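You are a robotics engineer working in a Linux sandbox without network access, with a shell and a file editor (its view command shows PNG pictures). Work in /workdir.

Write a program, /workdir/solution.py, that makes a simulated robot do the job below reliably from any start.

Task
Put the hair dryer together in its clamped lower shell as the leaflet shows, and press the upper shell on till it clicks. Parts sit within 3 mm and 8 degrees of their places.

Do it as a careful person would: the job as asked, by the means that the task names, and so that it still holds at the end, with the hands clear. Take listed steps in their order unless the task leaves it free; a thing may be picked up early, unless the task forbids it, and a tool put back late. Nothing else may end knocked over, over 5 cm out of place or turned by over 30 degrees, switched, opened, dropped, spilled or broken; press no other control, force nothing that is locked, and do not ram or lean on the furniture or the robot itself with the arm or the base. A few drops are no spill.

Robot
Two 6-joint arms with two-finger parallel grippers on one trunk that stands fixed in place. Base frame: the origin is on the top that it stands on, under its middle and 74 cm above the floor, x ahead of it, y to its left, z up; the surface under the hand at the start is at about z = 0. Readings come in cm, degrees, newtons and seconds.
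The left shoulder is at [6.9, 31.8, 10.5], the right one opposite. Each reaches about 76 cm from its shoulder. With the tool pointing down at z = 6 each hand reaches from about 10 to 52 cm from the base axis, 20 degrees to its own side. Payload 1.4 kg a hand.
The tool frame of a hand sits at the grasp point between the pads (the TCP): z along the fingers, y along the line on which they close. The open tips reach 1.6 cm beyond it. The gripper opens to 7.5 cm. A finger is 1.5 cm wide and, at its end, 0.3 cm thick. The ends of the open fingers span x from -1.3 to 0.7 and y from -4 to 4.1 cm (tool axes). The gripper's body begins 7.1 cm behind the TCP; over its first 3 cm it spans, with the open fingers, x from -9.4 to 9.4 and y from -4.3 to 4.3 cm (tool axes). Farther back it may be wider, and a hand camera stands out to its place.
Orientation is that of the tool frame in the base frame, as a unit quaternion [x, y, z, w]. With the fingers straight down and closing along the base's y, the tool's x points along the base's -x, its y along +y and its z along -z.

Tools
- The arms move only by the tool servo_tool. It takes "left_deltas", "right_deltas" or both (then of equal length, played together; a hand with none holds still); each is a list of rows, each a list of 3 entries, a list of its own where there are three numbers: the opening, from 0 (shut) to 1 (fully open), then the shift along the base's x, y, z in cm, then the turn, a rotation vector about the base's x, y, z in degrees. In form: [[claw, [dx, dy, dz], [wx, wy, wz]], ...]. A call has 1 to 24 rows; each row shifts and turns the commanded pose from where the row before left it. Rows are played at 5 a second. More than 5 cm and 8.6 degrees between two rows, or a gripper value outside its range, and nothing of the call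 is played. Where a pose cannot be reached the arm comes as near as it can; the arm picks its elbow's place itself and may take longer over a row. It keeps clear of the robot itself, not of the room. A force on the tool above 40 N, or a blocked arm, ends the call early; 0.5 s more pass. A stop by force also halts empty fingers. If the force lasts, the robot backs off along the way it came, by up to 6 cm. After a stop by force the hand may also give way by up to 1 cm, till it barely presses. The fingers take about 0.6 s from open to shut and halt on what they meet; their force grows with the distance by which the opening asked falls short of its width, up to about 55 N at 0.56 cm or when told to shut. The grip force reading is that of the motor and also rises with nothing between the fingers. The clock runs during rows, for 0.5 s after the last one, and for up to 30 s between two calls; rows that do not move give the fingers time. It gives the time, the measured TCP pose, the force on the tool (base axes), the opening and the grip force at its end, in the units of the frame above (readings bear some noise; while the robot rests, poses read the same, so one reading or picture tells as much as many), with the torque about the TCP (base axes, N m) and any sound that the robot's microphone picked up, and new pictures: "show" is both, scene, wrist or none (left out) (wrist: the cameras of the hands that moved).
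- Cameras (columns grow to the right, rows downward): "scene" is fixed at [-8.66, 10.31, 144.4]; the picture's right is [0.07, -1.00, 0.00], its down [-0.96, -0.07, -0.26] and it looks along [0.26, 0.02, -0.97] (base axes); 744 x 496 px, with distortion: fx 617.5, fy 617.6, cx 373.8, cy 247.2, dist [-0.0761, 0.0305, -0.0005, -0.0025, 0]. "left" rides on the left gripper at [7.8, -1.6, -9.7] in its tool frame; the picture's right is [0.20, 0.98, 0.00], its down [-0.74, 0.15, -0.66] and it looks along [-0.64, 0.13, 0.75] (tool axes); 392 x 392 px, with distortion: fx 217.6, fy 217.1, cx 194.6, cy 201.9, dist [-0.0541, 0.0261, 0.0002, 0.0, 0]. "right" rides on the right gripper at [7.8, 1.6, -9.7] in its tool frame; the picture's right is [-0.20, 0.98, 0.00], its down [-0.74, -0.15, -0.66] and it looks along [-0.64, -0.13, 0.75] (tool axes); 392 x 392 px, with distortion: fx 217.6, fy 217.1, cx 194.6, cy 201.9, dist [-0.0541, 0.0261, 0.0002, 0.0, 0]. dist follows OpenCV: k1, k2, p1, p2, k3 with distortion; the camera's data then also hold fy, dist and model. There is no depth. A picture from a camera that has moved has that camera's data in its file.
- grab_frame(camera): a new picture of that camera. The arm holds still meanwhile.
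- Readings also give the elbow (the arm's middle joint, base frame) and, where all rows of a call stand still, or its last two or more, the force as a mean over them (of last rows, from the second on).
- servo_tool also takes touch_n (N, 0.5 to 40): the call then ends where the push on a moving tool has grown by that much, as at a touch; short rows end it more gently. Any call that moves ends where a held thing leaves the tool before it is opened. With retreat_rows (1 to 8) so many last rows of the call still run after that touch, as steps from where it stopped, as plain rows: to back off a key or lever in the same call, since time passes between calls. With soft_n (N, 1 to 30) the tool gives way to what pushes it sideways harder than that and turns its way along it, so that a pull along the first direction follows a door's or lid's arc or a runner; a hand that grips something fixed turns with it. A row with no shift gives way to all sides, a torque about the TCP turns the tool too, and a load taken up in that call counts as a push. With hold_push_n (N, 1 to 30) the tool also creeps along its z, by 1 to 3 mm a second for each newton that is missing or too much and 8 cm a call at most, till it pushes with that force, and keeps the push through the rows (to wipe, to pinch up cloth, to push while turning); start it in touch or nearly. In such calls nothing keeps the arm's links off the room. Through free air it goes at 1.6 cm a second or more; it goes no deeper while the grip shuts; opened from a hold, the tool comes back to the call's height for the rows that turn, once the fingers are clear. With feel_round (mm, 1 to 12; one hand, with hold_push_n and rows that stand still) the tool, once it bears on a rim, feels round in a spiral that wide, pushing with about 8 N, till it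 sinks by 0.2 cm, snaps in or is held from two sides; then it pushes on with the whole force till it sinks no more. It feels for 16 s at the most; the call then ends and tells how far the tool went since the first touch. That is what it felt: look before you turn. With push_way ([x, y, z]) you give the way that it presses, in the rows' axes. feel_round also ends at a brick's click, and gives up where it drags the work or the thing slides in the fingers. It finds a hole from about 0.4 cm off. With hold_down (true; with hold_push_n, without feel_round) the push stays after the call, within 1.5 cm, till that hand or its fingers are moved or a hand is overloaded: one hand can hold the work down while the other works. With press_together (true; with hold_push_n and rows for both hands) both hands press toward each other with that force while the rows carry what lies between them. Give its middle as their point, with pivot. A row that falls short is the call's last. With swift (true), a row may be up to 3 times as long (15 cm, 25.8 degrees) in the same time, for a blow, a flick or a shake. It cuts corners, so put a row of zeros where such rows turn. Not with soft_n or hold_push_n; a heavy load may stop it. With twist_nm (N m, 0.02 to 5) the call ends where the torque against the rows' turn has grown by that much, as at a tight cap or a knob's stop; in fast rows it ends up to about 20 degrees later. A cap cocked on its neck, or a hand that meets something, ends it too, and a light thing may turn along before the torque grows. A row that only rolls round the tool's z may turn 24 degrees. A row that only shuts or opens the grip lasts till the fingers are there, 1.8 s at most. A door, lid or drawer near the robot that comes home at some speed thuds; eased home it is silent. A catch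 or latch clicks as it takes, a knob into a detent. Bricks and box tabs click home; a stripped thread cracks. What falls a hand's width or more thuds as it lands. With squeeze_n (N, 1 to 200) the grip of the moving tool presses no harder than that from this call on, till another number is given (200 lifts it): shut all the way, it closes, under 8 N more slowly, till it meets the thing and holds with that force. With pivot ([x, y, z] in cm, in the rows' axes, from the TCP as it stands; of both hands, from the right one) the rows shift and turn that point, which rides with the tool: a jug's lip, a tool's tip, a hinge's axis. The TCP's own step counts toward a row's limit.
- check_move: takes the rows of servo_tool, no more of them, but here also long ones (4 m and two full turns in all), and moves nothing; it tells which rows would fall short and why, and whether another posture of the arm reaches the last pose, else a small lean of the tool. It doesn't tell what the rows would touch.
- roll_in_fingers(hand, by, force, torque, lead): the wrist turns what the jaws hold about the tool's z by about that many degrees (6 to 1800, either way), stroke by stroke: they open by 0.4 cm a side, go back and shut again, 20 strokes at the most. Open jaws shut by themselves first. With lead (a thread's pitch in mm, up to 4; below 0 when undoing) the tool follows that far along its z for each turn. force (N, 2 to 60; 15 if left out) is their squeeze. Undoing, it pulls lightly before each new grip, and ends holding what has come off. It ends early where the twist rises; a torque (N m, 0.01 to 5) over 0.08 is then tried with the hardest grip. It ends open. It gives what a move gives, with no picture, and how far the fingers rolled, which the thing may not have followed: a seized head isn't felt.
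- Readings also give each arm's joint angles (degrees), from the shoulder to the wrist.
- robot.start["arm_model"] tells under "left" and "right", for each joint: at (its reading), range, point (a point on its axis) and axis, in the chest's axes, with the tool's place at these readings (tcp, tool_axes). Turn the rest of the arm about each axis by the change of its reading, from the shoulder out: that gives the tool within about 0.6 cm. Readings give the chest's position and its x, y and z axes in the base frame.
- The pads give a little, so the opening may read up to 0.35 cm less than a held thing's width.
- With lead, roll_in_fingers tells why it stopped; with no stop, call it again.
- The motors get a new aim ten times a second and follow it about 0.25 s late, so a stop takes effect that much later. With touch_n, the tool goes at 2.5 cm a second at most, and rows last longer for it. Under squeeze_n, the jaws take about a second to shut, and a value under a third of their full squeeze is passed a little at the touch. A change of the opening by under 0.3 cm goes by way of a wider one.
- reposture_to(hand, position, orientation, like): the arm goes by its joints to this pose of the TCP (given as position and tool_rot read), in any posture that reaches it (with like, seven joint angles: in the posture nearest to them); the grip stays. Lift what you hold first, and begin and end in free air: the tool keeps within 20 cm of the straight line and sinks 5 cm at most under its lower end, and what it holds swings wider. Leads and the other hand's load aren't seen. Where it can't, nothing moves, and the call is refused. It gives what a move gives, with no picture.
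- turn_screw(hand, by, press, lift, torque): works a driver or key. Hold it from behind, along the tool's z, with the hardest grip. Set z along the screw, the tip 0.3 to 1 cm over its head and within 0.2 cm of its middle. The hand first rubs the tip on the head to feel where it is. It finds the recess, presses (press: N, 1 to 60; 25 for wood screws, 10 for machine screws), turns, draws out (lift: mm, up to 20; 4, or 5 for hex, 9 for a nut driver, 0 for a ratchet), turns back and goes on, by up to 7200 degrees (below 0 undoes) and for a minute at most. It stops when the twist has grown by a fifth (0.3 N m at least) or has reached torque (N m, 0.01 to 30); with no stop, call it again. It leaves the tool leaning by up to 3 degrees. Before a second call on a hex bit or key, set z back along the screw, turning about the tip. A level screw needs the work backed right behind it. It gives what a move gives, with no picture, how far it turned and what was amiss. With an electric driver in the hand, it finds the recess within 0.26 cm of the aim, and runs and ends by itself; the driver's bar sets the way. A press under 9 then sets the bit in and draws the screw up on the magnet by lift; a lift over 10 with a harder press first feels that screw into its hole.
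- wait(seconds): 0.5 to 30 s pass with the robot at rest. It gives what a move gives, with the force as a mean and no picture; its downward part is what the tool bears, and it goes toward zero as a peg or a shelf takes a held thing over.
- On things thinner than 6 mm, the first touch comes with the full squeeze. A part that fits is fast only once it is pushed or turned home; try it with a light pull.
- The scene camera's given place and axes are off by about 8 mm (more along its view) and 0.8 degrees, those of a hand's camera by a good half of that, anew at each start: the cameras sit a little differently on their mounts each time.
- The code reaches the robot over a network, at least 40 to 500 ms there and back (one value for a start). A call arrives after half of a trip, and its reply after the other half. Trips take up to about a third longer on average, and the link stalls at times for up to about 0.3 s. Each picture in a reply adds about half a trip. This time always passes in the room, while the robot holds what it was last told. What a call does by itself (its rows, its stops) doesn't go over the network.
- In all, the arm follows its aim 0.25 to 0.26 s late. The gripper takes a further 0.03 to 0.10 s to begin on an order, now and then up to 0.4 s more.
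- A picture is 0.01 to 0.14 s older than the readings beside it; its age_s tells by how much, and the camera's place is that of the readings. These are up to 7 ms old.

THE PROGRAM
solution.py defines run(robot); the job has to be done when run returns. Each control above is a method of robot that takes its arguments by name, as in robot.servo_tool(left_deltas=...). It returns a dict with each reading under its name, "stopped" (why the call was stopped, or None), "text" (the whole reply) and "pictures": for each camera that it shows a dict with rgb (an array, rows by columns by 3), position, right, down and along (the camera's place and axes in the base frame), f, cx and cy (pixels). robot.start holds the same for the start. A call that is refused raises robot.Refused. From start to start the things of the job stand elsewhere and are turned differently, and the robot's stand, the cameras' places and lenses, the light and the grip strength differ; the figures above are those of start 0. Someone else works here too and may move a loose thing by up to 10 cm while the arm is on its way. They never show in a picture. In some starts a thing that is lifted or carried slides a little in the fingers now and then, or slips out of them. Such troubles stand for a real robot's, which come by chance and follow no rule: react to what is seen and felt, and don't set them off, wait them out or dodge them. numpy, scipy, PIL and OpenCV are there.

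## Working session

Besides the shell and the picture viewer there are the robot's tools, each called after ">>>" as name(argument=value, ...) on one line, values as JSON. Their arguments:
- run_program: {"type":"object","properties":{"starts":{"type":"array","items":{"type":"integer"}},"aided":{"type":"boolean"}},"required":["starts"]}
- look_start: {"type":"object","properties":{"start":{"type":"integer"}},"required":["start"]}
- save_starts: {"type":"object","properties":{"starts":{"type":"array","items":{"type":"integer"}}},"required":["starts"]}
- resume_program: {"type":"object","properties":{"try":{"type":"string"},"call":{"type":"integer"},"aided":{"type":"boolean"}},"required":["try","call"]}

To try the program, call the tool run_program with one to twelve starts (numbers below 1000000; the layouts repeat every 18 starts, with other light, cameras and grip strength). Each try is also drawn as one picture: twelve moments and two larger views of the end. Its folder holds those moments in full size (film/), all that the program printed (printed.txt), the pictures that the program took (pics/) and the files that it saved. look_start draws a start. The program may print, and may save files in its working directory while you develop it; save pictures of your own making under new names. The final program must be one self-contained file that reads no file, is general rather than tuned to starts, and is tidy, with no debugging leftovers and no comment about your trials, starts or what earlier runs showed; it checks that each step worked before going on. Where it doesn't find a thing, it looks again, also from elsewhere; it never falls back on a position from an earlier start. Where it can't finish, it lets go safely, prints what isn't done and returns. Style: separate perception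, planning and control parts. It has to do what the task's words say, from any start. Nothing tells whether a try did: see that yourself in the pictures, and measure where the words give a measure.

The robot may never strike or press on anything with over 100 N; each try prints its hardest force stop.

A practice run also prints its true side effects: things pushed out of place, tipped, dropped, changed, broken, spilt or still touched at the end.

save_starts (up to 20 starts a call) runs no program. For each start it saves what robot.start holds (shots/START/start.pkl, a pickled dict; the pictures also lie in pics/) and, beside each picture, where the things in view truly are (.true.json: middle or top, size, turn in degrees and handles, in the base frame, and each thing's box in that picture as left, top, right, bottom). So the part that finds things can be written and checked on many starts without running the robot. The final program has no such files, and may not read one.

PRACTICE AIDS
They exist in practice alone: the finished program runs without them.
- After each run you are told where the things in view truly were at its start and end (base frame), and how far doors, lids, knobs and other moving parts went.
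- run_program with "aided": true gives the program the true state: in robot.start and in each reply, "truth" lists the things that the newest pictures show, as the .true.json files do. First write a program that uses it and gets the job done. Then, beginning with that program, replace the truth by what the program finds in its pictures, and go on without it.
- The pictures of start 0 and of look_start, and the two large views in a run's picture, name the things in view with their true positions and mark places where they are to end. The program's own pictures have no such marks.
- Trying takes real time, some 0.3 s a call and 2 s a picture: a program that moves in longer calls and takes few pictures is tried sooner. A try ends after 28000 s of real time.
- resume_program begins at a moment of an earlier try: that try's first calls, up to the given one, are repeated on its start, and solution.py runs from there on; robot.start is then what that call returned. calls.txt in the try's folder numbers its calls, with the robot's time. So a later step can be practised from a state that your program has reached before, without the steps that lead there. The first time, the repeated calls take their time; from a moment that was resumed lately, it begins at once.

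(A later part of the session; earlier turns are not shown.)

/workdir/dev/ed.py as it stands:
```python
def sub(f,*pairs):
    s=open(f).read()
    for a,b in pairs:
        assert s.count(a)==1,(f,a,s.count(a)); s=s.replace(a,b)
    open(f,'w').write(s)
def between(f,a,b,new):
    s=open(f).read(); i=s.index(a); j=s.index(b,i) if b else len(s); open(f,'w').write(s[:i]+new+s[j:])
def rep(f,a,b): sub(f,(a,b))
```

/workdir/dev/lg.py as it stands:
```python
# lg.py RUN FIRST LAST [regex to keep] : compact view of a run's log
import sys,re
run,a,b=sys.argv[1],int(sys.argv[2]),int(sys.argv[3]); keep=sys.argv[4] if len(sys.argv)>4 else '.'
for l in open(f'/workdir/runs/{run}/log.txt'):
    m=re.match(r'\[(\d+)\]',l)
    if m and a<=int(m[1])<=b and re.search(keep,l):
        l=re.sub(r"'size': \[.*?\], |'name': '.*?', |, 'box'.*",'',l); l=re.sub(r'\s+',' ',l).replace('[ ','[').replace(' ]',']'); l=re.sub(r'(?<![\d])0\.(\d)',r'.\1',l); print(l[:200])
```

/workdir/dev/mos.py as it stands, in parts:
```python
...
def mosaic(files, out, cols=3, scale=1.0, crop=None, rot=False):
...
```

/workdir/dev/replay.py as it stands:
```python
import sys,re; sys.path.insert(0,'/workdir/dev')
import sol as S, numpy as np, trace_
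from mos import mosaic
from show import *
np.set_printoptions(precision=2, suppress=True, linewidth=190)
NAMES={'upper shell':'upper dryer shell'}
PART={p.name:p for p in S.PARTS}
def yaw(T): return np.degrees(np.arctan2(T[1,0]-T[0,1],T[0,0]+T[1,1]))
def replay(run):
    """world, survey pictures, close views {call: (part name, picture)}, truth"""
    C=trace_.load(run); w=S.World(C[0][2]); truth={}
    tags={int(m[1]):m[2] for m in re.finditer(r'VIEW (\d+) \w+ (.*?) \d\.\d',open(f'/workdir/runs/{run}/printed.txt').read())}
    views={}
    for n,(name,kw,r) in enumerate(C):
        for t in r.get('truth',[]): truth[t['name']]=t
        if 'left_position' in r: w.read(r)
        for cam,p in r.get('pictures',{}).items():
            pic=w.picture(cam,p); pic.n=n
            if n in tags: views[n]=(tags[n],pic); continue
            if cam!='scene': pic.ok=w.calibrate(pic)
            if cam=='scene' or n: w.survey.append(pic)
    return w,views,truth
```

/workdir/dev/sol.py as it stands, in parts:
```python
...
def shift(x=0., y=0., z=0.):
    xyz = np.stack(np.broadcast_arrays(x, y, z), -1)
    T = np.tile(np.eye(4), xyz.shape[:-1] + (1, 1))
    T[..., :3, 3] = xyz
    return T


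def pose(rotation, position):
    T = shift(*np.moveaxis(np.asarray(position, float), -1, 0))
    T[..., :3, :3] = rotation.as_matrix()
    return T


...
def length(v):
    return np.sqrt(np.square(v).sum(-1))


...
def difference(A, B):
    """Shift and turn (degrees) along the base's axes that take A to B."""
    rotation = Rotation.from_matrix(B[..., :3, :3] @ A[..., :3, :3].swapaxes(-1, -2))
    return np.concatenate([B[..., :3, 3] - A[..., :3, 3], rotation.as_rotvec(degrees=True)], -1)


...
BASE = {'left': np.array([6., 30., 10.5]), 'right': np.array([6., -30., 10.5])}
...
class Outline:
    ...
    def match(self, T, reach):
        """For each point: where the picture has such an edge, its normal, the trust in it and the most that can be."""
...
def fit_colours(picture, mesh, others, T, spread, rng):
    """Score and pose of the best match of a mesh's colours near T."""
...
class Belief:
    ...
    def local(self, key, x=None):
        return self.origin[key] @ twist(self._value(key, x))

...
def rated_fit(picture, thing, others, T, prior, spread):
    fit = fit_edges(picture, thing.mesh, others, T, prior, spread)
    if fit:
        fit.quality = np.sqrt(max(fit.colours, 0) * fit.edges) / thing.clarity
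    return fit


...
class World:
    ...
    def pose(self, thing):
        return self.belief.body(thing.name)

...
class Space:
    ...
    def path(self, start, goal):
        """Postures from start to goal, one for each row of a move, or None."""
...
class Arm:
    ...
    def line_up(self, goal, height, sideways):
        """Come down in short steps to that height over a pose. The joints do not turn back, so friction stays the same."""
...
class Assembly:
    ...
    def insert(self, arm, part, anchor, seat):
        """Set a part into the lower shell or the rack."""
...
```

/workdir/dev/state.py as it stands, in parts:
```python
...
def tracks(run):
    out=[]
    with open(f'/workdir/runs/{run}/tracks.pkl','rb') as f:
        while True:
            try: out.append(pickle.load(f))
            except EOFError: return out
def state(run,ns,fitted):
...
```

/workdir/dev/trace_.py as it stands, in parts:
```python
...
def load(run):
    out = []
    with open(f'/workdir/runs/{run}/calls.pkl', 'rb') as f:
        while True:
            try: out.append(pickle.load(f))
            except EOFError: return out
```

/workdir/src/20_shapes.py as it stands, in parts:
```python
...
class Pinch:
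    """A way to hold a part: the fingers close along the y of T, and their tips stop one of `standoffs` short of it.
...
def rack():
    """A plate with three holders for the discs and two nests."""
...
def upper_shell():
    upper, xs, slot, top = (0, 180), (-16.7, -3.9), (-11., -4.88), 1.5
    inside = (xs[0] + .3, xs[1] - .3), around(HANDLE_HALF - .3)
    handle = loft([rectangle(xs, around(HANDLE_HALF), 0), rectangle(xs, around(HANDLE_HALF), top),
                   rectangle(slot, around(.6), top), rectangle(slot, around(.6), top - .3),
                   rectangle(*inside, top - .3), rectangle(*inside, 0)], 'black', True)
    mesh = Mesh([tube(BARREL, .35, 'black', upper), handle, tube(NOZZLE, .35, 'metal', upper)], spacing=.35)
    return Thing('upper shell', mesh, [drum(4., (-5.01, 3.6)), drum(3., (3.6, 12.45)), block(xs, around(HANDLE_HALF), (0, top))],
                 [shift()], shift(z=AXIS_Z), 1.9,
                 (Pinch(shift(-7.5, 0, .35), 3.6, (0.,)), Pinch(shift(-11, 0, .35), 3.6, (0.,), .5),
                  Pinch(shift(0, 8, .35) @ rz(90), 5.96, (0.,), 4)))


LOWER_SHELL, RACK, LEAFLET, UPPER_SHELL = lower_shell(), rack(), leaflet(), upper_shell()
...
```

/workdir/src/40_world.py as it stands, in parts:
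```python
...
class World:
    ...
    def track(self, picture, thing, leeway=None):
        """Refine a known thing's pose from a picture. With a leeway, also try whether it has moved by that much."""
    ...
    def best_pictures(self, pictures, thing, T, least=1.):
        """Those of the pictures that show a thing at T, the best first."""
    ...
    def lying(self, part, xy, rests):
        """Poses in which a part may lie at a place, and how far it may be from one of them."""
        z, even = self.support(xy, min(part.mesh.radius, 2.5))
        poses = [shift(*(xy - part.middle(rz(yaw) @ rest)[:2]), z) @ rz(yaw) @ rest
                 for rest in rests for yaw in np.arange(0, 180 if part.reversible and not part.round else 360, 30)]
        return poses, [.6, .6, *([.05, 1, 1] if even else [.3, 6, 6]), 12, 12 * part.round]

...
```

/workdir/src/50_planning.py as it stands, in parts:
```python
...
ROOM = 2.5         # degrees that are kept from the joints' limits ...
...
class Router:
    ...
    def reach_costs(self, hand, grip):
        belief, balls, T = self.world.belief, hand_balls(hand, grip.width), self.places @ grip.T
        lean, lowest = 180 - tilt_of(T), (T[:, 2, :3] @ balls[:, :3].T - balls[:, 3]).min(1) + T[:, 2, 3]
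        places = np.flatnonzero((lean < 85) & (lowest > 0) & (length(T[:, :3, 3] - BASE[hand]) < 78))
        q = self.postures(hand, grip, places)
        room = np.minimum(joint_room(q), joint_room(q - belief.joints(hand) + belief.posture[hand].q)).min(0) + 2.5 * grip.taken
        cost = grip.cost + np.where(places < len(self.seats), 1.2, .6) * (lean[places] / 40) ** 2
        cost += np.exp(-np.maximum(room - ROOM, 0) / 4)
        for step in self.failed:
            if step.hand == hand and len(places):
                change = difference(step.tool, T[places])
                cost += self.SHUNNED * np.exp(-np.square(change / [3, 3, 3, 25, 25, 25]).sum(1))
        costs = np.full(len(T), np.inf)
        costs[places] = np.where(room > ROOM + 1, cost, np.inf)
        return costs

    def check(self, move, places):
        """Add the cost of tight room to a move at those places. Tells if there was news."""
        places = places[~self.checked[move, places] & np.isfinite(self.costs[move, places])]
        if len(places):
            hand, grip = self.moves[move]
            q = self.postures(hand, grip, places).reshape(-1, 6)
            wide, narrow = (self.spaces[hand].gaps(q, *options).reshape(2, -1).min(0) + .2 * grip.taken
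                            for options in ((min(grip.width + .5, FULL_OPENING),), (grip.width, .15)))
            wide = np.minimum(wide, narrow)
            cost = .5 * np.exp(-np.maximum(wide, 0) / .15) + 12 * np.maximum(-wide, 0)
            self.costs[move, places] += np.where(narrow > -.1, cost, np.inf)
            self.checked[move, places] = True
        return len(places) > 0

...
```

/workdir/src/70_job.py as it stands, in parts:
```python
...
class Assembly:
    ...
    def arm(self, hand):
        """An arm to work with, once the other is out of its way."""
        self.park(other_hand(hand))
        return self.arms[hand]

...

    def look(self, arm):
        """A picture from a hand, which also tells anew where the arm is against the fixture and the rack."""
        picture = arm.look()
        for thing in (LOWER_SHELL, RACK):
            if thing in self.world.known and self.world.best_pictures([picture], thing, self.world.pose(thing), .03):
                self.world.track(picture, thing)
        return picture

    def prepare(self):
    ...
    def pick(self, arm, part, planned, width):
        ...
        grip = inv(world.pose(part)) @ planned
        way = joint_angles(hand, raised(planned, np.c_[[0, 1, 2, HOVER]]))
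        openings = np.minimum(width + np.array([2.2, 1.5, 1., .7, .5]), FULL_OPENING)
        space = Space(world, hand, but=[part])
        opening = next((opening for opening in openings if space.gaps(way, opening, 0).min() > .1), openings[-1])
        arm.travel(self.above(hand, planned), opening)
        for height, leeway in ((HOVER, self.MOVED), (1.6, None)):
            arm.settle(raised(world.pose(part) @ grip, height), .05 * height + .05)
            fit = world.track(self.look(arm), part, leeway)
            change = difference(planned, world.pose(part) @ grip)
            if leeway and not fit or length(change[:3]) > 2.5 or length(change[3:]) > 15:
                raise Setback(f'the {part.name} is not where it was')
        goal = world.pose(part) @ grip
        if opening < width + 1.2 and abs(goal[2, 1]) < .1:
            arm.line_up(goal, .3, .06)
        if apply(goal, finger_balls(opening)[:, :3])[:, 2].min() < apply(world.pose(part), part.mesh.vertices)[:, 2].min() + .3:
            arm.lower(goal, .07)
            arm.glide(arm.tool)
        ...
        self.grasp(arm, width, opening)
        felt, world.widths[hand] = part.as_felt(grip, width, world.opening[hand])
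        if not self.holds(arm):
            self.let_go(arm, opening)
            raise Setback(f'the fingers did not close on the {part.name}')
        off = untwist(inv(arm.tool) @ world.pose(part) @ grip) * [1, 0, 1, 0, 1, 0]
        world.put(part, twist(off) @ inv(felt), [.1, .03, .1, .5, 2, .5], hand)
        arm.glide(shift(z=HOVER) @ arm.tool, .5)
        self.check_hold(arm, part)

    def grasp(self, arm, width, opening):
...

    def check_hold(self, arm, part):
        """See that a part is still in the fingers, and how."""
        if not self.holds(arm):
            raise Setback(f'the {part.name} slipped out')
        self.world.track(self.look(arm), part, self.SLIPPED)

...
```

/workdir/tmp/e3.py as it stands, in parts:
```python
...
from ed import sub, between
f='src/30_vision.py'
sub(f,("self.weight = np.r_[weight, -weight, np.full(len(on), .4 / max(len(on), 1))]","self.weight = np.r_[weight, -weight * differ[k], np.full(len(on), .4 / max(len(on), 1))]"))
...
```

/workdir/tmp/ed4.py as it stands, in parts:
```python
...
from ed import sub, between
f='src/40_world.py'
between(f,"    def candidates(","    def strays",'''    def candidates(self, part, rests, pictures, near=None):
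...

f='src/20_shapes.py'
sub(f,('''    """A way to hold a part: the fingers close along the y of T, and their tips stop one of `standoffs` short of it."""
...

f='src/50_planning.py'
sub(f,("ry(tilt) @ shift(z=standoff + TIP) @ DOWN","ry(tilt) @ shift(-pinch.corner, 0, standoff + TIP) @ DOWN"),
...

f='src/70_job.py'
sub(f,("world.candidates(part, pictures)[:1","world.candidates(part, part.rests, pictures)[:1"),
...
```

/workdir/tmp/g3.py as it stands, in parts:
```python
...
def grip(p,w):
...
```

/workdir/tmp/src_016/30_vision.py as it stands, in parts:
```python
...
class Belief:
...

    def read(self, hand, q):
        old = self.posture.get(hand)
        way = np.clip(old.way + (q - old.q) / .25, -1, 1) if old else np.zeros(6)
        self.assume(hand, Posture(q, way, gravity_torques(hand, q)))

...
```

```bash
cd /workdir; python dev/lg.py 018_start32 600 800 "upper|SETB|CHECK|opening" | cut -c1-210 | head -40
```

```text
[623] opening left 2.30 -> 2.3 grip .0 
[630] track 628 upper shell q.99 c.77 e.84 n106 d[.02 .09 .09 .16 -.02 -.01] at [52.53 -20.36 2.19] y168 err [-.07 -.86 -.01] y-1 (t0) 
[639] opening right .00 -> 2.09 grip 32.8 
[658] opening right 3.36 -> 3.32 grip .1 
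[675] opening left .00 -> 2.09 grip 30.9 
[740] opening left 2.66 -> 2.49 grip .0 
[741] opening left 2.44 -> 2.56 grip .1 
[743] CHECK_INSIDE t None 
[747] FIND upper shell t None 
[750] recognise upper shell [750] q.97 at [52.41 -20.39 1.74] y169 err [-.19 -.89 -.46] y-0 (t0) 1s 
[752] track 752 upper shell q1.00 c.89 e.75 n274 d[.18 -.15 .05 -0. -.46 -.31] at [52.5 -20.5 1.81] y168 err [-.1 -1. -.39] y-1 (t0) 
[752] recognise upper shell [750, 752] q.97 at [52.5 -20.5 1.81] y168 err [-.1 -1. -.39] y-1 (t0) 2s 
[752] ROUTE upper shell right lean20 w3.6 to [20. -2.] > left lean0 w3.6 to [41. 19.] 3.2 (0s) 
[752] PICK right upper shell t None 
[758] track 758 upper shell q.94 c.84 e.71 n215 d[-.03 -.2 .26 .01 .2 -.12] at [52.41 -20.57 1.8] y168 err [-.19 -1.07 -.4] y-1 (t0) 
[761] track 761 upper shell q.87 c.81 e.62 n219 d[-.03 -.07 .04 .01 .17 .03] at [52.39 -20.58 1.79] y168 err [-.21 -1.08 -.41] y-1 (t0) 
[778] opening right .00 -> 3.57 grip 32.9 
[780] track 780 upper shell q.76 c.88 e.45 n180 d[.01 -0. .14 -.13 .5 -.27] at [52.21 -20.65 4.36] y168 err [-.09 -.95 -.34] y-1 (t1) loc [-.07 -.03 -.18 .29 .38 .18] 
[780] ROUTE upper shell NONE 
[782] ROUTE upper shell NONE 
[784] ROUTE upper shell NONE 
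[786] ROUTE upper shell NONE 
```

```bash
cd /workdir && python dev/lg.py 018_start30 500 1500 "CHECK|ROUTE upper|SETB|INSERT left upper|INSERT right upper|PICK.*upper" | cut -c1-210 | head -30; python dev/lg.py 018_start30 0 1500 "IN PLACE" | cut -c1-200 | tail -12
```

```text
[558] CHECK_INSIDE t None 
[569] ROUTE upper shell right lean40 w3.6 to [41. 20.] 2.7 (0s) 
[569] PICK right upper shell t None 
[599] ROUTE upper shell right lean42 w3.6 to [41. 20.] 1.5 (0s) 
[599] INSERT right upper shell lower shell t None 
[820] SETBACK the upper shell did not go in 
[822] ROUTE upper shell right lean51 w3.6 to [41. 19.] 3.4 (0s) 
[822] INSERT right upper shell lower shell t 1242.4 
[985] SETBACK the upper shell did not go in 
[987] ROUTE upper shell right lean57 w3.6 to [41. 19.] 5.7 (0s) 
[987] INSERT right upper shell lower shell t 1457.4 
[1225] SETBACK the upper shell did not go in 
[1227] ROUTE upper shell right lean57 w3.6 to [41. 20.] 7.5 (0s) 
[1227] INSERT right upper shell lower shell t 1750.6 
[1442] SETBACK the upper shell did not go in 
[445] IN PLACE? capacitor True [.09 -.01 -.22] [.19 1.06] truth {'centre': [27.8, 19.4, 5.0], 'yaw': 89.0, 'tilt': 0, 'foot_top_z': [4.0, 6.1]} 
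[558] IN PLACE? cord sleeve True [-.06 .08 .13] [.14 .82] truth {'centre': [24.3, 19.5, 5.2], 'yaw': -90.0, 'tilt': 0, 'foot_top_z': [4.0, 6.4]} 
[560] IN PLACE? heater coil True [.08 -.07 -.11] [.14 2.58] truth {'centre': [40.5, 27.5, 5.1], 'yaw': -90.0, 'tilt': 21, 'foot_top_z': [1.8, 8.5]} 
[560] IN PLACE? fan motor True [0. 0. .03] [.02 .49] truth {'centre': [40.5, 20.0, 5.2], 'yaw': -90.0, 'tilt': 2, 'foot_top_z': [1.5, 8.9]} 
[560] IN PLACE? nozzle grille True [-.05 .11 .02] [.12 1.78] truth {'centre': [40.5, 31.3, 5.1], 'yaw': -90.0, 'tilt': 4, 'foot_top_z': [2.5, 7.8]} 
[560] IN PLACE? intake grille True [-.03 -.03 -.05] [.05 .33] truth {'centre': [40.5, 15.0, 5.2], 'yaw': -90.0, 'tilt': 2, 'foot_top_z': [1.5, 8.8]} 
[562] IN PLACE? lint filter True [.04 .09 -.11] [.13 1.75] truth {'centre': [40.5, 16.4, 5.1], 'yaw': -90.0, 'tilt': 3, 'foot_top_z': [1.4, 8.9]} 
[562] IN PLACE? cool-air button True [-.03 0. -.03] [.04 .93] truth {'centre': [34.9, 19.4, 5.5], 'yaw': 93.0, 'tilt': 0, 'foot_top_z': [4.0, 7.1]} 
[562] IN PLACE? heat switch True [-.04 .03 -.05] [.06 .53] truth {'centre': [32.6, 19.4, 5.5], 'yaw': 90.0, 'tilt': 0, 'foot_top_z': [4.0, 7.1]} 
[562] IN PLACE? speed switch True [-0. 0. -.07] [.05 1.41] truth {'centre': [30.3, 19.4, 5.5], 'yaw': -91.0, 'tilt': 0, 'foot_top_z': [4.0, 7.1]} 
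[564] IN PLACE? capacitor True [.02 -.04 -.08] [.08 .68] truth {'centre': [27.8, 19.4, 5.0], 'yaw': 89.0, 'tilt': 0, 'foot_top_z': [4.0, 6.1]} 
[564] IN PLACE? cord sleeve True [.03 .06 .08] [.09 .77] truth {'centre': [24.3, 19.5, 5.2], 'yaw': -90.0, 'tilt': 0, 'foot_top_z': [4.0, 6.4]} 
```

```bash
cd /workdir && python dev/lg.py 018_start30 568 700 "upper|opening|lower \[|wriggle" | cut -c1-190 | head -60;  python dev/lg.py 018_start32 762 778 | cut -c1-150
```

```text
[569] track 569 upper shell q1.03 c.86 e.83 n297 d[.19 -.23 .25 -.07 -.27 .16] at [50.87 -17.74 2.4] y87 err [.67 .06 .1] y-0 (t2) 
[569] recognise upper shell [567, 569] q.99 at [50.87 -17.74 2.4] y87 err [.67 .06 .1] y-0 (t2) 1s 
[569] ROUTE upper shell right lean40 w3.6 to [41. 20.] 2.7 (0s) 
[569] PICK right upper shell t None 
[574] track 574 upper shell q.82 c.68 e.66 n461 d[-.57 -.42 .24 .27 -.1 -.24] at [50.13 -18. 2.45] y86 err [-.07 -.2 .15] y-1 (t2) 
[579] track 579 upper shell q.63 c.64 e.42 n363 d[.09 .11 .83 .16 -.58 -.2] at [50.34 -18.03 2.49] y86 err [.24 -.23 .19] y1 (t2) 
[593] lower [.15 -.04 -.01 .13 -.88 -.1] F [1.9 -1.4 5.6] o 4.1 
[594] lower [.04 0. .09 .14 -.6 -.03] F [1.4 -1.7 5.2] o 4.1 
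[595] lower [.06 -.04 .18 .21 -.83 .07] F [.7 -.9 7.6] o 4.1 
[597] opening right .00 -> 3.56 grip 31.7 
[599] track 599 upper shell q.74 c.67 e.54 n328 d[-.02 .08 -.32 -1.76 .02 .29] at [49.16 -17.76 3.27] y87 err [-.04 -.06 -.03] y-0 (t6) loc [.02 .02 .27 .02 -2.42 -.17] 
[599] ROUTE upper shell right lean42 w3.6 to [41. 20.] 1.5 (0s) 
[599] INSERT right upper shell lower shell t None 
[603] track 603 upper shell q.76 c.80 e.48 n308 d[0. -0. 0. -.04 -.08 -.01] at [34.61 23.29 9.95] y0 err [-.09 -.51 .95] y-1 (t1) loc [.02 .02 .28 -.02 -2.34 -.18] 
[619] track 619 upper shell q.76 c.77 e.50 n317 d[0. -0. .01 -.07 -.12 -.02] at [34.69 23.37 9.95] y-0 err [-.11 -.43 .75] y-1 (t1) loc [.01 .02 .29 -.08 -2.22 -.21] 
[633] lower [-.11 .13 1.73 .28 -.36 .05] F [-2.5 1.8 3.3] o 3.56 
[634] lower [-.08 .1 1.77 .54 -.32 .03] F [-2.6 7.6 2.8] o 3.56 
[635] lower [-.09 0. 1.7 .28 -.35 .05] F [-3.7 -4.7 .7] o 3.56 
[636] lower [-.12 -.09 1.75 .15 -.32 -.06] F [-3.7 -3.1 .8] o 3.56 
[637] lower [-.17 -.2 1.89 -.01 .6 .08] F [-4.1 -6.4 .7] o 3.56 
[638] lower [-.14 -.05 2.16 .24 -.53 .05] F [-4.9 -4.1 3.1] o 3.56 
[639] wriggle [-.29 .08 1.78 -.43 .9 .57] F [-3.4 -2. 1.8] o 3.56 
[640] lower [-.21 .29 1.35 -.2 .37 .62] F [-5.4 1. 3.8] o 3.56 
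[641] lower [-.24 -.02 1.33 -.43 .8 .16] F [-3.1 -.5 .3] o 3.56 
[642] lower [-.2 .06 1.4 .24 .21 .14] F [-2.9 4. 3.2] o 3.56 
[643] lower [-.2 .05 1.42 .34 -0. .17] F [-1.6 5.4 3.8] o 3.56 
[644] lower [-.19 .04 1.41 .34 -0. .17] F [-2.3 5.8 3.7] o 3.56 
[645] lower [-.19 .04 1.39 .34 -0. .17] F [-3.3 3.9 4.1] o 3.56 
[646] lower [-.19 .04 1.39 .34 -0. .17] F [-1.7 1.5 2.3] o 3.56 
[647] lower [-.22 -.21 1.76 .21 .03 -.19] F [-2.7 -7.2 .8] o 3.56 
[648] lower [-.21 -.15 1.83 .23 .01 -.33] F [-3.4 2. 4.1] o 3.56 
[649] lower [-.21 -.1 1.82 .28 -.01 -.22] F [-5.1 -4.4 3.1] o 3.56 
[650] lower [-.21 -.1 1.82 .28 -.01 -.22] F [-4.2 -5.1 2.1] o 3.56 
[651] lower [-.21 -.1 1.79 .08 .01 -.26] F [-5.1 -5.7 4.5] o 3.56 
[652] wriggle [-.27 .26 1.69 -.47 -.72 -.09] F [-3.9 1.6 2.3] o 3.56 
[653] lower [-.22 .43 1.21 -.15 -.83 .14] F [-3.7 5.3 3.2] o 3.56 
[654] lower [-.2 .19 1.24 -.24 -.67 .11] F [-1.9 7.5 .5] o 3.56 
[655] lower [-.21 .18 1.21 .09 .06 .38] F [-3.5 6.5 2.6] o 3.56 
[656] lower [-.23 .12 1.19 .24 .06 .31] F [-4.2 -4.2 -.2] o 3.56 
[657] lower [-.23 .11 1.19 .2 .07 .31] F [-4.9 -.3 0.] o 3.56 
[658] lower [-.23 .12 1.18 .24 .06 .31] F [-4. -.5 1.4] o 3.56 
[659] lower [-.23 .11 1.19 .24 .06 .31] F [-3. -.7 .5] o 3.56 
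[660] lower [-.27 -.16 1.77 -.17 .28 -.32] F [-3.8 7.4 2.9] o 3.56 
[661] lower [-.23 .05 1.77 .58 .15 -.39] F [-4.5 -3.2 2.6] o 3.56 
[662] lower [-.23 .11 1.73 .63 .13 -.28] F [-5.2 -7.7 1.] o 3.56 
[663] lower [-.23 .07 1.76 .52 .15 -.28] F [-3.9 .9 2.4] o 3.56 
[664] lower [-.21 .12 1.77 .63 -.21 -.3] F [-5. -2.1 3.2] o 3.56 
[665] wriggle [-.22 -.11 1.73 -.39 -.17 -.14] F [-2.6 6.3 4.1] o 3.56 
[666] lower [-.22 -.11 1.52 -.36 .22 -.19] F [-3.8 4.7 3.] o 3.56 
[667] lower [-.24 -.2 1.58 -.55 .22 -.23] F [-5.1 -4. -1.] o 3.56 
[668] lower [-.19 -.06 1.17 -.42 -.28 -.22] F [-4. -.6 1.6] o 3.56 
[669] lower [-.19 -.09 1.14 -.53 -.25 -.22] F [-2.7 1.4 2.2] o 3.56 
[670] lower [-.25 -.26 .97 -.91 .98 -.17] F [-3.2 2.7 .4] o 3.56 
[671] lower [-.15 -.03 1.2 .18 -.11 -.36] F [-5.1 2.6 2.2] o 3.56 
[672] lower [-.19 -.03 1.15 -.1 -.11 .03] F [-3.4 3.4 4.5] o 3.56 
[673] lower [-.2 -.04 1.15 -.14 -.1 .03] F [-3.7 4.1 1.5] o 3.56 
[674] lower [-.2 -.04 1.14 -.1 -.11 .03] F [-3.9 3.7 3.9] o 3.56 
[675] lower [-.21 -.06 1.16 -.13 -.1 .03] F [-3.1 1.5 2.7] o 3.56 
[676] lower [-.22 -.03 1.14 .01 -.09 .08] F [-4.1 2.1 4.] o 3.56 
[677] lower [-.22 -.01 1.18 .08 -.24 .07] F [-5.3 4.1 5.2] o 3.56 
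[762] line_up [.03 -.06 1.67 .19 -.16 -.29] F [-1.2 -.3 -1.4] o 4.07 
[763] line_up [-.05 -.06 1.38 0. -.02 -.13] F [4.2 1.6 .7] o 4.07 
[764] line_up [.02 -.06 1.11 .07 -.24 -.1] F [3.9 1.4 1.4] o 4.07 
[765] line_up [.03 -.04 1. .08 -.27 -.12] F [3.9 1.2 .6] o 4.07 
[766] line_up [-.09 -.05 .91 -.03 -.09 -.05] F [-2.7 -1.8 -1.5] o 4.07 
[767] line_up [0. .02 1.02 .07 -.29 -.07] F [-3. -.9 -1.2] o 4.07 
[768] line_up [.03 .01 1.05 .08 -.32 -.06] F [-2. 0. .1] o 4.07 
[769] line_up [.17 .06 1.09 .17 -.61 -.05] F [1. .1 .4] o 4.07 
[770] line_up [.12 .03 1.01 .15 -.53 -.03] F [-1.1 -.4 -.6] o 4.07 
[771] line_up [.02 -.01 .8 .08 -.35 -.18] F [1.1 .7 .7] o 4.07 
[772] line_up [.02 -.04 .76 0. -.35 .19] F [.1 .7 .8] o 4.07 
[773] line_up [-.03 -.04 .52 -0. .1 .16] F [-4.4 -.8 0.] o 4.07 
[774] line_up [.12 .02 .54 .09 -.17 .17] F [1.9 .7 1.1] o 4.07 
[775] settle [.08 .01 .22 .06 -.07 .16] F [-.3 .4 .9] o 4.07 
[776] settle [.07 .04 .19 .01 .02 .1] F [.1 .6 1.3] o 4.07 
[777] settle [.03 .01 -.1 -.01 .06 .12] F [1.1 1. 2.6] o 4.07 
[778] opening right .00 -> 3.57 grip 32.9 
```

```bash
cd /workdir && python dev/lg.py 018_start30 600 632 "track|settle|line_up|lower \[" | cut -c1-150 | head -36; rm -f tmp/a.png; sed -n 1,30p dev/tv.py | head -30; python dev/tv.py 018_start30 599 620; python - <<'E'
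import sys; sys.path.insert(0,'/workdir/dev')
from state import *
C=trace_.load('018_start30')
for n in (603,619,633,643,657,677):
    r=C[n][2]; t=[t for t in r.get('truth',[]) if t['name'].startswith('upper')]
    print(n,t and (t[0]['centre'],t[0]['yaw'],t[0]['tilt'],t[0]['foot_top_z']),r.get('right_joint angles'))
E
```

```text
[603] track 603 lower shell FAIL 
[603] track 603 rack q1.06 c.90 e.84 n143 d[-.29 .4 1.25 1.11 -.51 0.] 
[603] track 603 upper shell q.76 c.80 e.48 n308 d[0. -0. 0. -.04 -.08 -.01] at [34.61 23.29 9.95] y0 err [-.09 -.51 .95] y-1 (t1) loc [.02 .02 .28 -.0
[604] settle [.03 .15 -.84 -.76 .36 .32] F [-1.3 2.2 .5] o 3.56 
[605] settle [-.16 -.22 -.36 -1.48 .77 .11] F [-.4 -2.9 -1.2] o 3.56 
[606] settle [-.04 .31 -.21 .7 .19 .23] F [.8 7.5 0.] o 3.56 
[607] settle [-.16 -.1 -.47 -.65 .47 .24] F [-.5 -2.1 -.6] o 3.56 
[608] settle [-.09 -.09 .49 .26 .44 -.01] F [-.3 -3.5 -2.5] o 3.56 
[609] settle [-.07 .21 .75 1.22 -.19 .05] F [-.6 -9.3 -2.4] o 3.56 
[610] settle [-.05 -.11 .3 -.12 .25 -.01] F [-1.4 -5.1 -1.6] o 3.56 
[611] line_up [-.02 -.14 3.53 -.24 .33 .05] F [-1.7 -9.5 -2.3] o 3.56 
[612] line_up [.03 .28 3.33 .95 -.19 .04] F [0. 1.4 -1.] o 3.56 
[613] line_up [-.08 -.05 2.27 -1.12 -.16 .25] F [-.7 8.4 1.3] o 3.56 
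[614] line_up [-.1 -.08 2.19 -.48 -.39 .28] F [0. 8.5 2.1] o 3.56 
[615] line_up [-.1 -.19 2.29 -.24 -.37 -.12] F [-1.2 -9.2 -2.6] o 3.56 
[616] line_up [-.02 .01 2.79 .66 .2 -.08] F [-2.2 -9.8 -1.7] o 3.56 
[617] line_up [.05 .13 2.88 .9 -.23 -.07] F [-2.1 -6. -.6] o 3.56 
[618] line_up [-0. .03 2.81 .38 -.01 -.08] F [-2. -10.2 -.9] o 3.56 
[619] track 619 lower shell FAIL 
[619] track 619 rack q1.06 c.96 e.78 n159 d[-.12 .04 .19 .24 -0. .03] 
[619] track 619 upper shell q.76 c.77 e.50 n317 d[0. -0. .01 -.07 -.12 -.02] at [34.69 23.37 9.95] y-0 err [-.11 -.43 .75] y-1 (t1) loc [.01 .02 .29 -
[620] line_up [.1 .06 2.75 -.12 -.01 -.2] F [-1.4 .9 .5] o 3.56 
[621] line_up [-.01 .25 2.38 -.24 -.93 -.08] F [-1. 3.8 1.5] o 3.56 
[622] line_up [-.07 .15 1.93 -.17 -.76 .11] F [-.5 9.3 2.4] o 3.56 
[623] line_up [-.19 .11 1.75 .32 -.05 .32] F [-.3 5.7 .5] o 3.56 
[624] line_up [-.17 .11 1.74 .38 -.05 .47] F [-1.5 7.1 2.1] o 3.56 
[625] line_up [-.2 -.29 1.8 -.72 .16 .37] F [-2.1 -1.7 -.1] o 3.56 
[626] line_up [-.13 -.16 2.32 .38 .33 -.26] F [-3.1 -6.3 .2] o 3.56 
[627] line_up [-.09 .02 2.29 .77 .25 -.1] F [-2.9 1.8 2.1] o 3.56 
[628] line_up [-.15 -.12 2.21 -.23 .41 .02] F [-3.9 -7.1 .5] o 3.56 
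[629] line_up [-.16 -.05 2.18 -.39 .53 -.17] F [-4.4 -9.5 .3] o 3.56 
[630] line_up [-.07 .19 2.17 -.13 -.59 -.05] F [-2.9 3.9 2.4] o 3.56 
[631] line_up [-.12 .17 1.71 -.35 -.21 .06] F [-2. 6.8 4.2] o 3.56 
[632] line_up [-.11 .15 1.74 .01 -.39 .07] F [-2.6 3.8 3.5] o 3.56 
# tv.py RUN FIRST LAST [name filter]: overlays of the tracked things
import sys,pickle; sys.path.insert(0,'/workdir/dev')
from replay import *
run,a,b=sys.argv[1],int(sys.argv[2]),int(sys.argv[3]); flt=sys.argv[4] if len(sys.argv)>4 else ''; zoom=len(sys.argv)>5
C=trace_.load(run); TH={t.name:t for t in S.PARTS+[S.RACK,S.LEAFLET,S.LOWER_SHELL]}; by={}
with open(f'/workdir/runs/{run}/tracks.pkl','rb') as f:
    while True:
        try: n,cam,name,T0,T1,q=pickle.load(f)
        except EOFError: break
        if a<=n<=b: by.setdefault((n,cam),{})[name]=(T1,q)
ims=[]
for n in range(a,min(b+1,len(C))):
  for cam,data in C[n][2].get('pictures',{}).items():
    d=by.get((n,cam),{}); sel=[k for k in d if flt in k]
    if flt and not sel: continue
    pic=S.Picture(cam,data,np.zeros(3)); pic.pose=np.eye(4); bodies=[(TH[k].mesh,T) for k,(T,q) in d.items()]
    if zoom:
        th=TH[sel[0]]; P=th.middle(d[sel[0]][0]); r=min(190,pic.lens.focal[0]*max(th.mesh.radius,2.6)/P[2]*1.3); im=overlay(S,pic,bodies,int(np.ceil(200/r)),crop=(pic.lens.project(P),r))
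        im=cv2.resize(im,(400,400),interpolation=cv2.INTER_AREA)
    else: im=cv2.resize(overlay(S,pic,bodies,1),(480,480) if cam!='scene' else (480,320))
    ims.append(label(im,f'{n} '+' '.join('%s:%s'%(k[:5],'%.2f'%q if q else 'X') for k,(T,q) in d.items())))
mosaic(ims[:8],'/workdir/tmp/a.png',cols=min(4,len(ims)))
603 ([34.7, 23.8, 9.0], -89.0, 1, [6.9, 11.1]) None
619 ([34.8, 23.8, 9.2], -89.0, 1, [6.9, 11.4]) None
633 ([34.5, 23.7, 8.6], -89.0, 1, [6.3, 10.8]) [76.1, 58.1, 0.0, 43.4, 66.4, 129.3, -107.4]
643 ([34.4, 23.6, 8.1], -90.0, 1, [5.9, 10.3]) [76.1, 57.6, 0.0, 44.8, 65.6, 128.8, -107.4]
657 ([34.4, 23.7, 7.8], -89.0, 4, [5.2, 10.4]) [76.2, 57.6, 0.0, 45.3, 65.0, 129.1, -107.6]
677 ([34.4, 23.5, 7.8], -89.0, 3, [5.2, 10.3]) [76.2, 57.7, 0.0, 45.4, 65.2, 129.2, -107.3]
```

View /workdir/tmp/a.png

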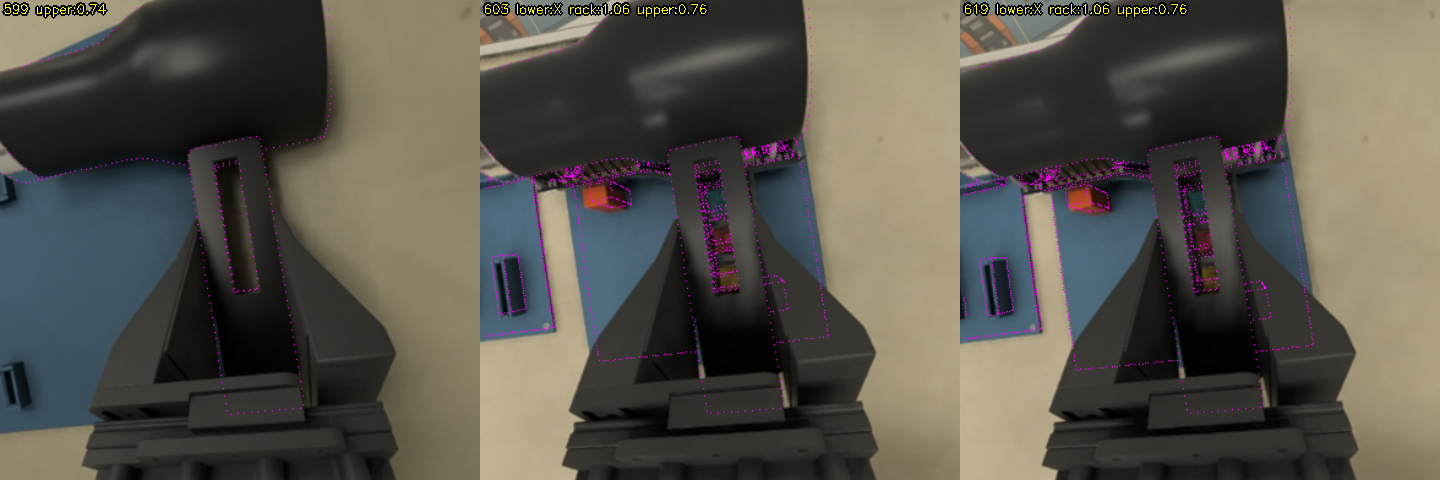

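```bash
cd /workdir && rm -f tmp/a.png; cat > tmp/f1.py <<'E'
import sys; sys.path.insert(0,'/workdir/dev')
from state import *
import glob,re,collections
run='018_start30'; C=trace_.load(run); TR=tracks(run)
w,pics,truth=state(run,(603,619),S.PARTS[:10])
for p in pics:
    d={name:T1 for n,cam,name,T0,T1,q in TR if n==p.n}
    T=d['lower shell']; others=[(S.UPPER_SHELL.mesh,d['upper shell']),(S.RACK.mesh,d['rack']),(p.gripper,S.inv(w.belief.local(('right','mount'))))]+[(q.mesh,T@q.seat) for q in S.PARTS[:10]]
    for sg in ([.1,.1,.1,.2,.2,.2],[.4,.4,.4,.7,.7,.7],[.8,.8,.8,1.2,1.2,1.2]):
        sp=np.diag(np.square(np.multiply(sg,[1,1,1,S.DEG,S.DEG,S.DEG])))
        f=S.rated_fit(p,S.LOWER_SHELL,others,S.fit_colours(p,S.LOWER_SHELL.mesh,others,T,sp,w.rng)[1],T,sp)
        print(p.n,sg[0],'q%.2f c%.2f e%.2f n%d'%(f.quality,f.colours,f.edges,f.size),S.difference(p.pose@T,p.pose@f.T))
cnt=collections.Counter()
for f in glob.glob('runs/01[678]*/log.txt'):
    last=''
    for l in open(f):
        if m:=re.match(r'\[\d+\] (INSERT|PICK|PUT_DOWN|FIND|PRESS|CHECK_INSIDE) ?(left|right)? ?(upper)?',l): last=' '.join(x for x in m.groups() if x)
        if 'track' in l and 'lower shell' in l and last.startswith(('INSERT','PRESS')): cnt[last,'FAIL' in l]+=1
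print(sorted(cnt.items()))
E
python tmp/f1.py
```

```text
603 0.1 q0.46 c0.63 e0.22 n243 [-0.21  0.11 -0.03 -0.09 -0.04  0.18]
603 0.4 q0.61 c0.76 e0.32 n299 [-0.66 -0.19  1.23 -0.22 -0.26 -0.04]
603 0.8 q0.75 c0.73 e0.51 n317 [-0.76 -0.25  1.35  1.98 -1.06 -0.19]
619 0.1 q0.50 c0.66 e0.26 n266 [-0.19 -0.04 -0.05  0.    0.01  0.07]
619 0.4 q0.66 c0.75 e0.39 n290 [-0.42 -0.39  0.51 -0.42  0.46  0.08]
619 0.8 q0.69 c0.76 e0.43 n291 [-0.44 -0.4   0.57 -0.8   0.47 -0.08]
[(('INSERT left', False), 516), (('INSERT left', True), 4), (('INSERT left upper', False), 18), (('INSERT right', False), 25), (('INSERT right upper', False), 20), (('INSERT right upper', True), 2), (('PRESS', False), 16)]
```

```bash
cd /workdir && python - <<'E'
import sys; sys.path.insert(0,'dev')
from ed import rep as sub, between
f='src/30_vision.py'
sub(f,"""    def read(self, hand, q):
        old = self.posture""","""    def slacken(self, hand, degrees):
        \"\"\"Allow for an arm's joints being off by about that much more in this posture.\"\"\"
        self.P[self.index[hand, 'slack'], self.index[hand, 'slack']] += degrees ** 2

    def read(self, hand, q):
        old = self.posture""")
f='src/40_world.py'
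sub(f,"""        return poses, [.6, .6, *([.05, 1, 1] if even else [.3, 6, 6]), 12, 12 * part.round]""",
"""        tilt = min(6, 20 / part.mesh.radius)
        return poses, [.6, .6, *([.05, 1, 1] if even and part is not UPPER_SHELL else [.3, tilt, tilt]), 12, 12 * part.round]""")
f='src/50_planning.py'
sub(f,"""        places = np.flatnonzero((lean < 85) & (lowest > 0) & (length(T[:, :3, 3] - BASE[hand]) < 78))""",
"""        reach = length(T[:, :3, 3] - BASE[hand])
        places = np.flatnonzero((lean < 85) & (lowest > -.6 * grip.taken) & (reach < 78))""")
sub(f,"""        cost = grip.cost + np.where(places < len(self.seats), 1.2, .6) * (lean[places] / 40) ** 2
        cost += np.exp(-np.maximum(room - ROOM, 0) / 4)""","""        seated = places < len(self.seats)
        cost = grip.cost + (.6 + .6 * seated) * (lean[places] / 40) ** 2 + seated * np.maximum(reach[places] - 52, 0) / 8
        cost += np.exp(-np.maximum(room - ROOM, 0) / 4)""")
sub(f,"np.where(narrow > -.1, cost, np.inf)","np.where(narrow > -.1 - .4 * grip.taken, cost, np.inf)")
sub('src/20_shapes.py',"(Pinch(shift(-7.5, 0, .35), 3.6, (0.,)), Pinch(shift(-11, 0, .35), 3.6, (0.,), .5),","(Pinch(shift(-7.5, 0, .35), 3.6, (0., .2)), Pinch(shift(-11, 0, .35), 3.6, (0., .2), .5),")
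f='src/70_job.py'
sub(f,"""    def look(self, arm):
        \"\"\"A picture from a hand, which also tells anew where the arm is against the fixture and the rack.\"\"\"
        picture = arm.look()
        for thing in (LOWER_SHELL, RACK):
            if thing in self.world.known and self.world.best_pictures([picture], thing, self.world.pose(thing), .03):
                self.world.track(picture, thing)
        return picture
""","""    def look(self, arm, anchor=None):
        \"\"\"A picture from a hand, which also tells anew where the arm is against the fixture and the rack.
        The anchor is the one of them that has to be in it.\"\"\"
        world, picture = self.world, arm.look()
        for thing in (LOWER_SHELL, RACK):
            if thing in world.known and world.best_pictures([picture], thing, world.pose(thing), .03):
                if not world.track(picture, thing) and thing is anchor:
                    world.belief.slacken(arm.hand, .7)
                    world.track(picture, thing)
        return picture
""")
sub(f,"""    def check_hold(self, arm, part):""","""    def check_hold(self, arm, part, anchor=None):""")
sub(f,"self.world.track(self.look(arm), part, self.SLIPPED)","self.world.track(self.look(arm, anchor), part, self.SLIPPED)")
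sub(f,"""        self.check_hold(arm, part)
        for attempt in range(3):""","""        self.check_hold(arm, part, anchor)
        for _ in range(3):""")
sub(f,"""            self.check_hold(arm, part)
            arm.line_up(goal(), entry + .25""","""            self.check_hold(arm, part, anchor)
            arm.line_up(goal(), entry + .25""")
sub(f,"""        self.look(arm)
        goal = world.pose(LOWER_SHELL) @ T""","""        self.look(arm, LOWER_SHELL)
        goal = world.pose(LOWER_SHELL) @ T""")
E
./build.sh job; rm -f tmp/a.png; ls shots/9/pics shots/27/pics; python - <<'E'
import sys; sys.path.insert(0,'/workdir/dev'); sys.path.insert(0,'/workdir/tmp')
from replay import *
import pickle
from fake import truth
ims=[]
for s in (9,27):
    st=pickle.load(open(f'/workdir/shots/{s}/start.pkl','rb')); ims.append(st['pictures']['scene']['rgb'])
    print(s,{k:(v['centre'],v['yaw']) for k,v in truth(s).items()})
mosaic(ims,'/workdir/tmp/a.png',cols=2)
E
```

```text
shots/27/pics:
000_left.json
000_left.png
000_left.true.json
000_right.json
000_right.png
000_right.true.json
000_scene.json
000_scene.png
000_scene.true.json

shots/9/pics:
000_left.json
000_left.png
000_left.true.json
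000_right.json
000_right.png
000_right.true.json
000_scene.json
000_scene.png
000_scene.true.json
9 {'nozzle grille': ([21.0, 1.5, 3.0], 0.0), 'lint filter': ([16.0, 2.5, 4.1], 0.0), 'intake grille': ([11.0, 2.5, 4.1], 0.0), 'heater coil': ([16.4, 22.8, 2.6], 65.0), 'fan motor': ([23.1, -13.4, 3.6], 96.0), 'cool-air button': ([59.3, -17.2, 1.6], -42.0), 'heat switch': ([44.9, -14.9, 1.6], -133.0), 'speed switch': ([55.3, 0.0, 1.6], 4.0), 'capacitor': ([62.3, 9.7, 1.1], 115.0), 'cord sleeve': ([56.5, 17.9, 1.2], 39.0), 'upper dryer shell': ([84.9, 15.0, 2.2], 136.0), 'leaflet': ([43.3, 33.8, 13.3], -3.0)}
27 {'nozzle grille': ([21.0, 1.5, 3.0], 0.0), 'lint filter': ([16.0, 2.5, 4.1], 0.0), 'intake grille': ([11.0, 2.5, 4.1], 0.0), 'heater coil': ([16.4, 22.8, 2.6], 65.0), 'fan motor': ([23.1, -13.4, 3.6], 96.0), 'cool-air button': ([59.3, -17.2, 1.6], -42.0), 'heat switch': ([44.9, -14.9, 1.6], -133.0), 'speed switch': ([55.3, 0.0, 1.6], 4.0), 'capacitor': ([62.3, 9.7, 1.1], 115.0), 'cord sleeve': ([56.5, 17.9, 1.2], 39.0), 'upper dryer shell': ([84.9, 15.0, 2.2], 136.0), 'leaflet': ([43.3, 33.8, 13.3], -3.0)}
```

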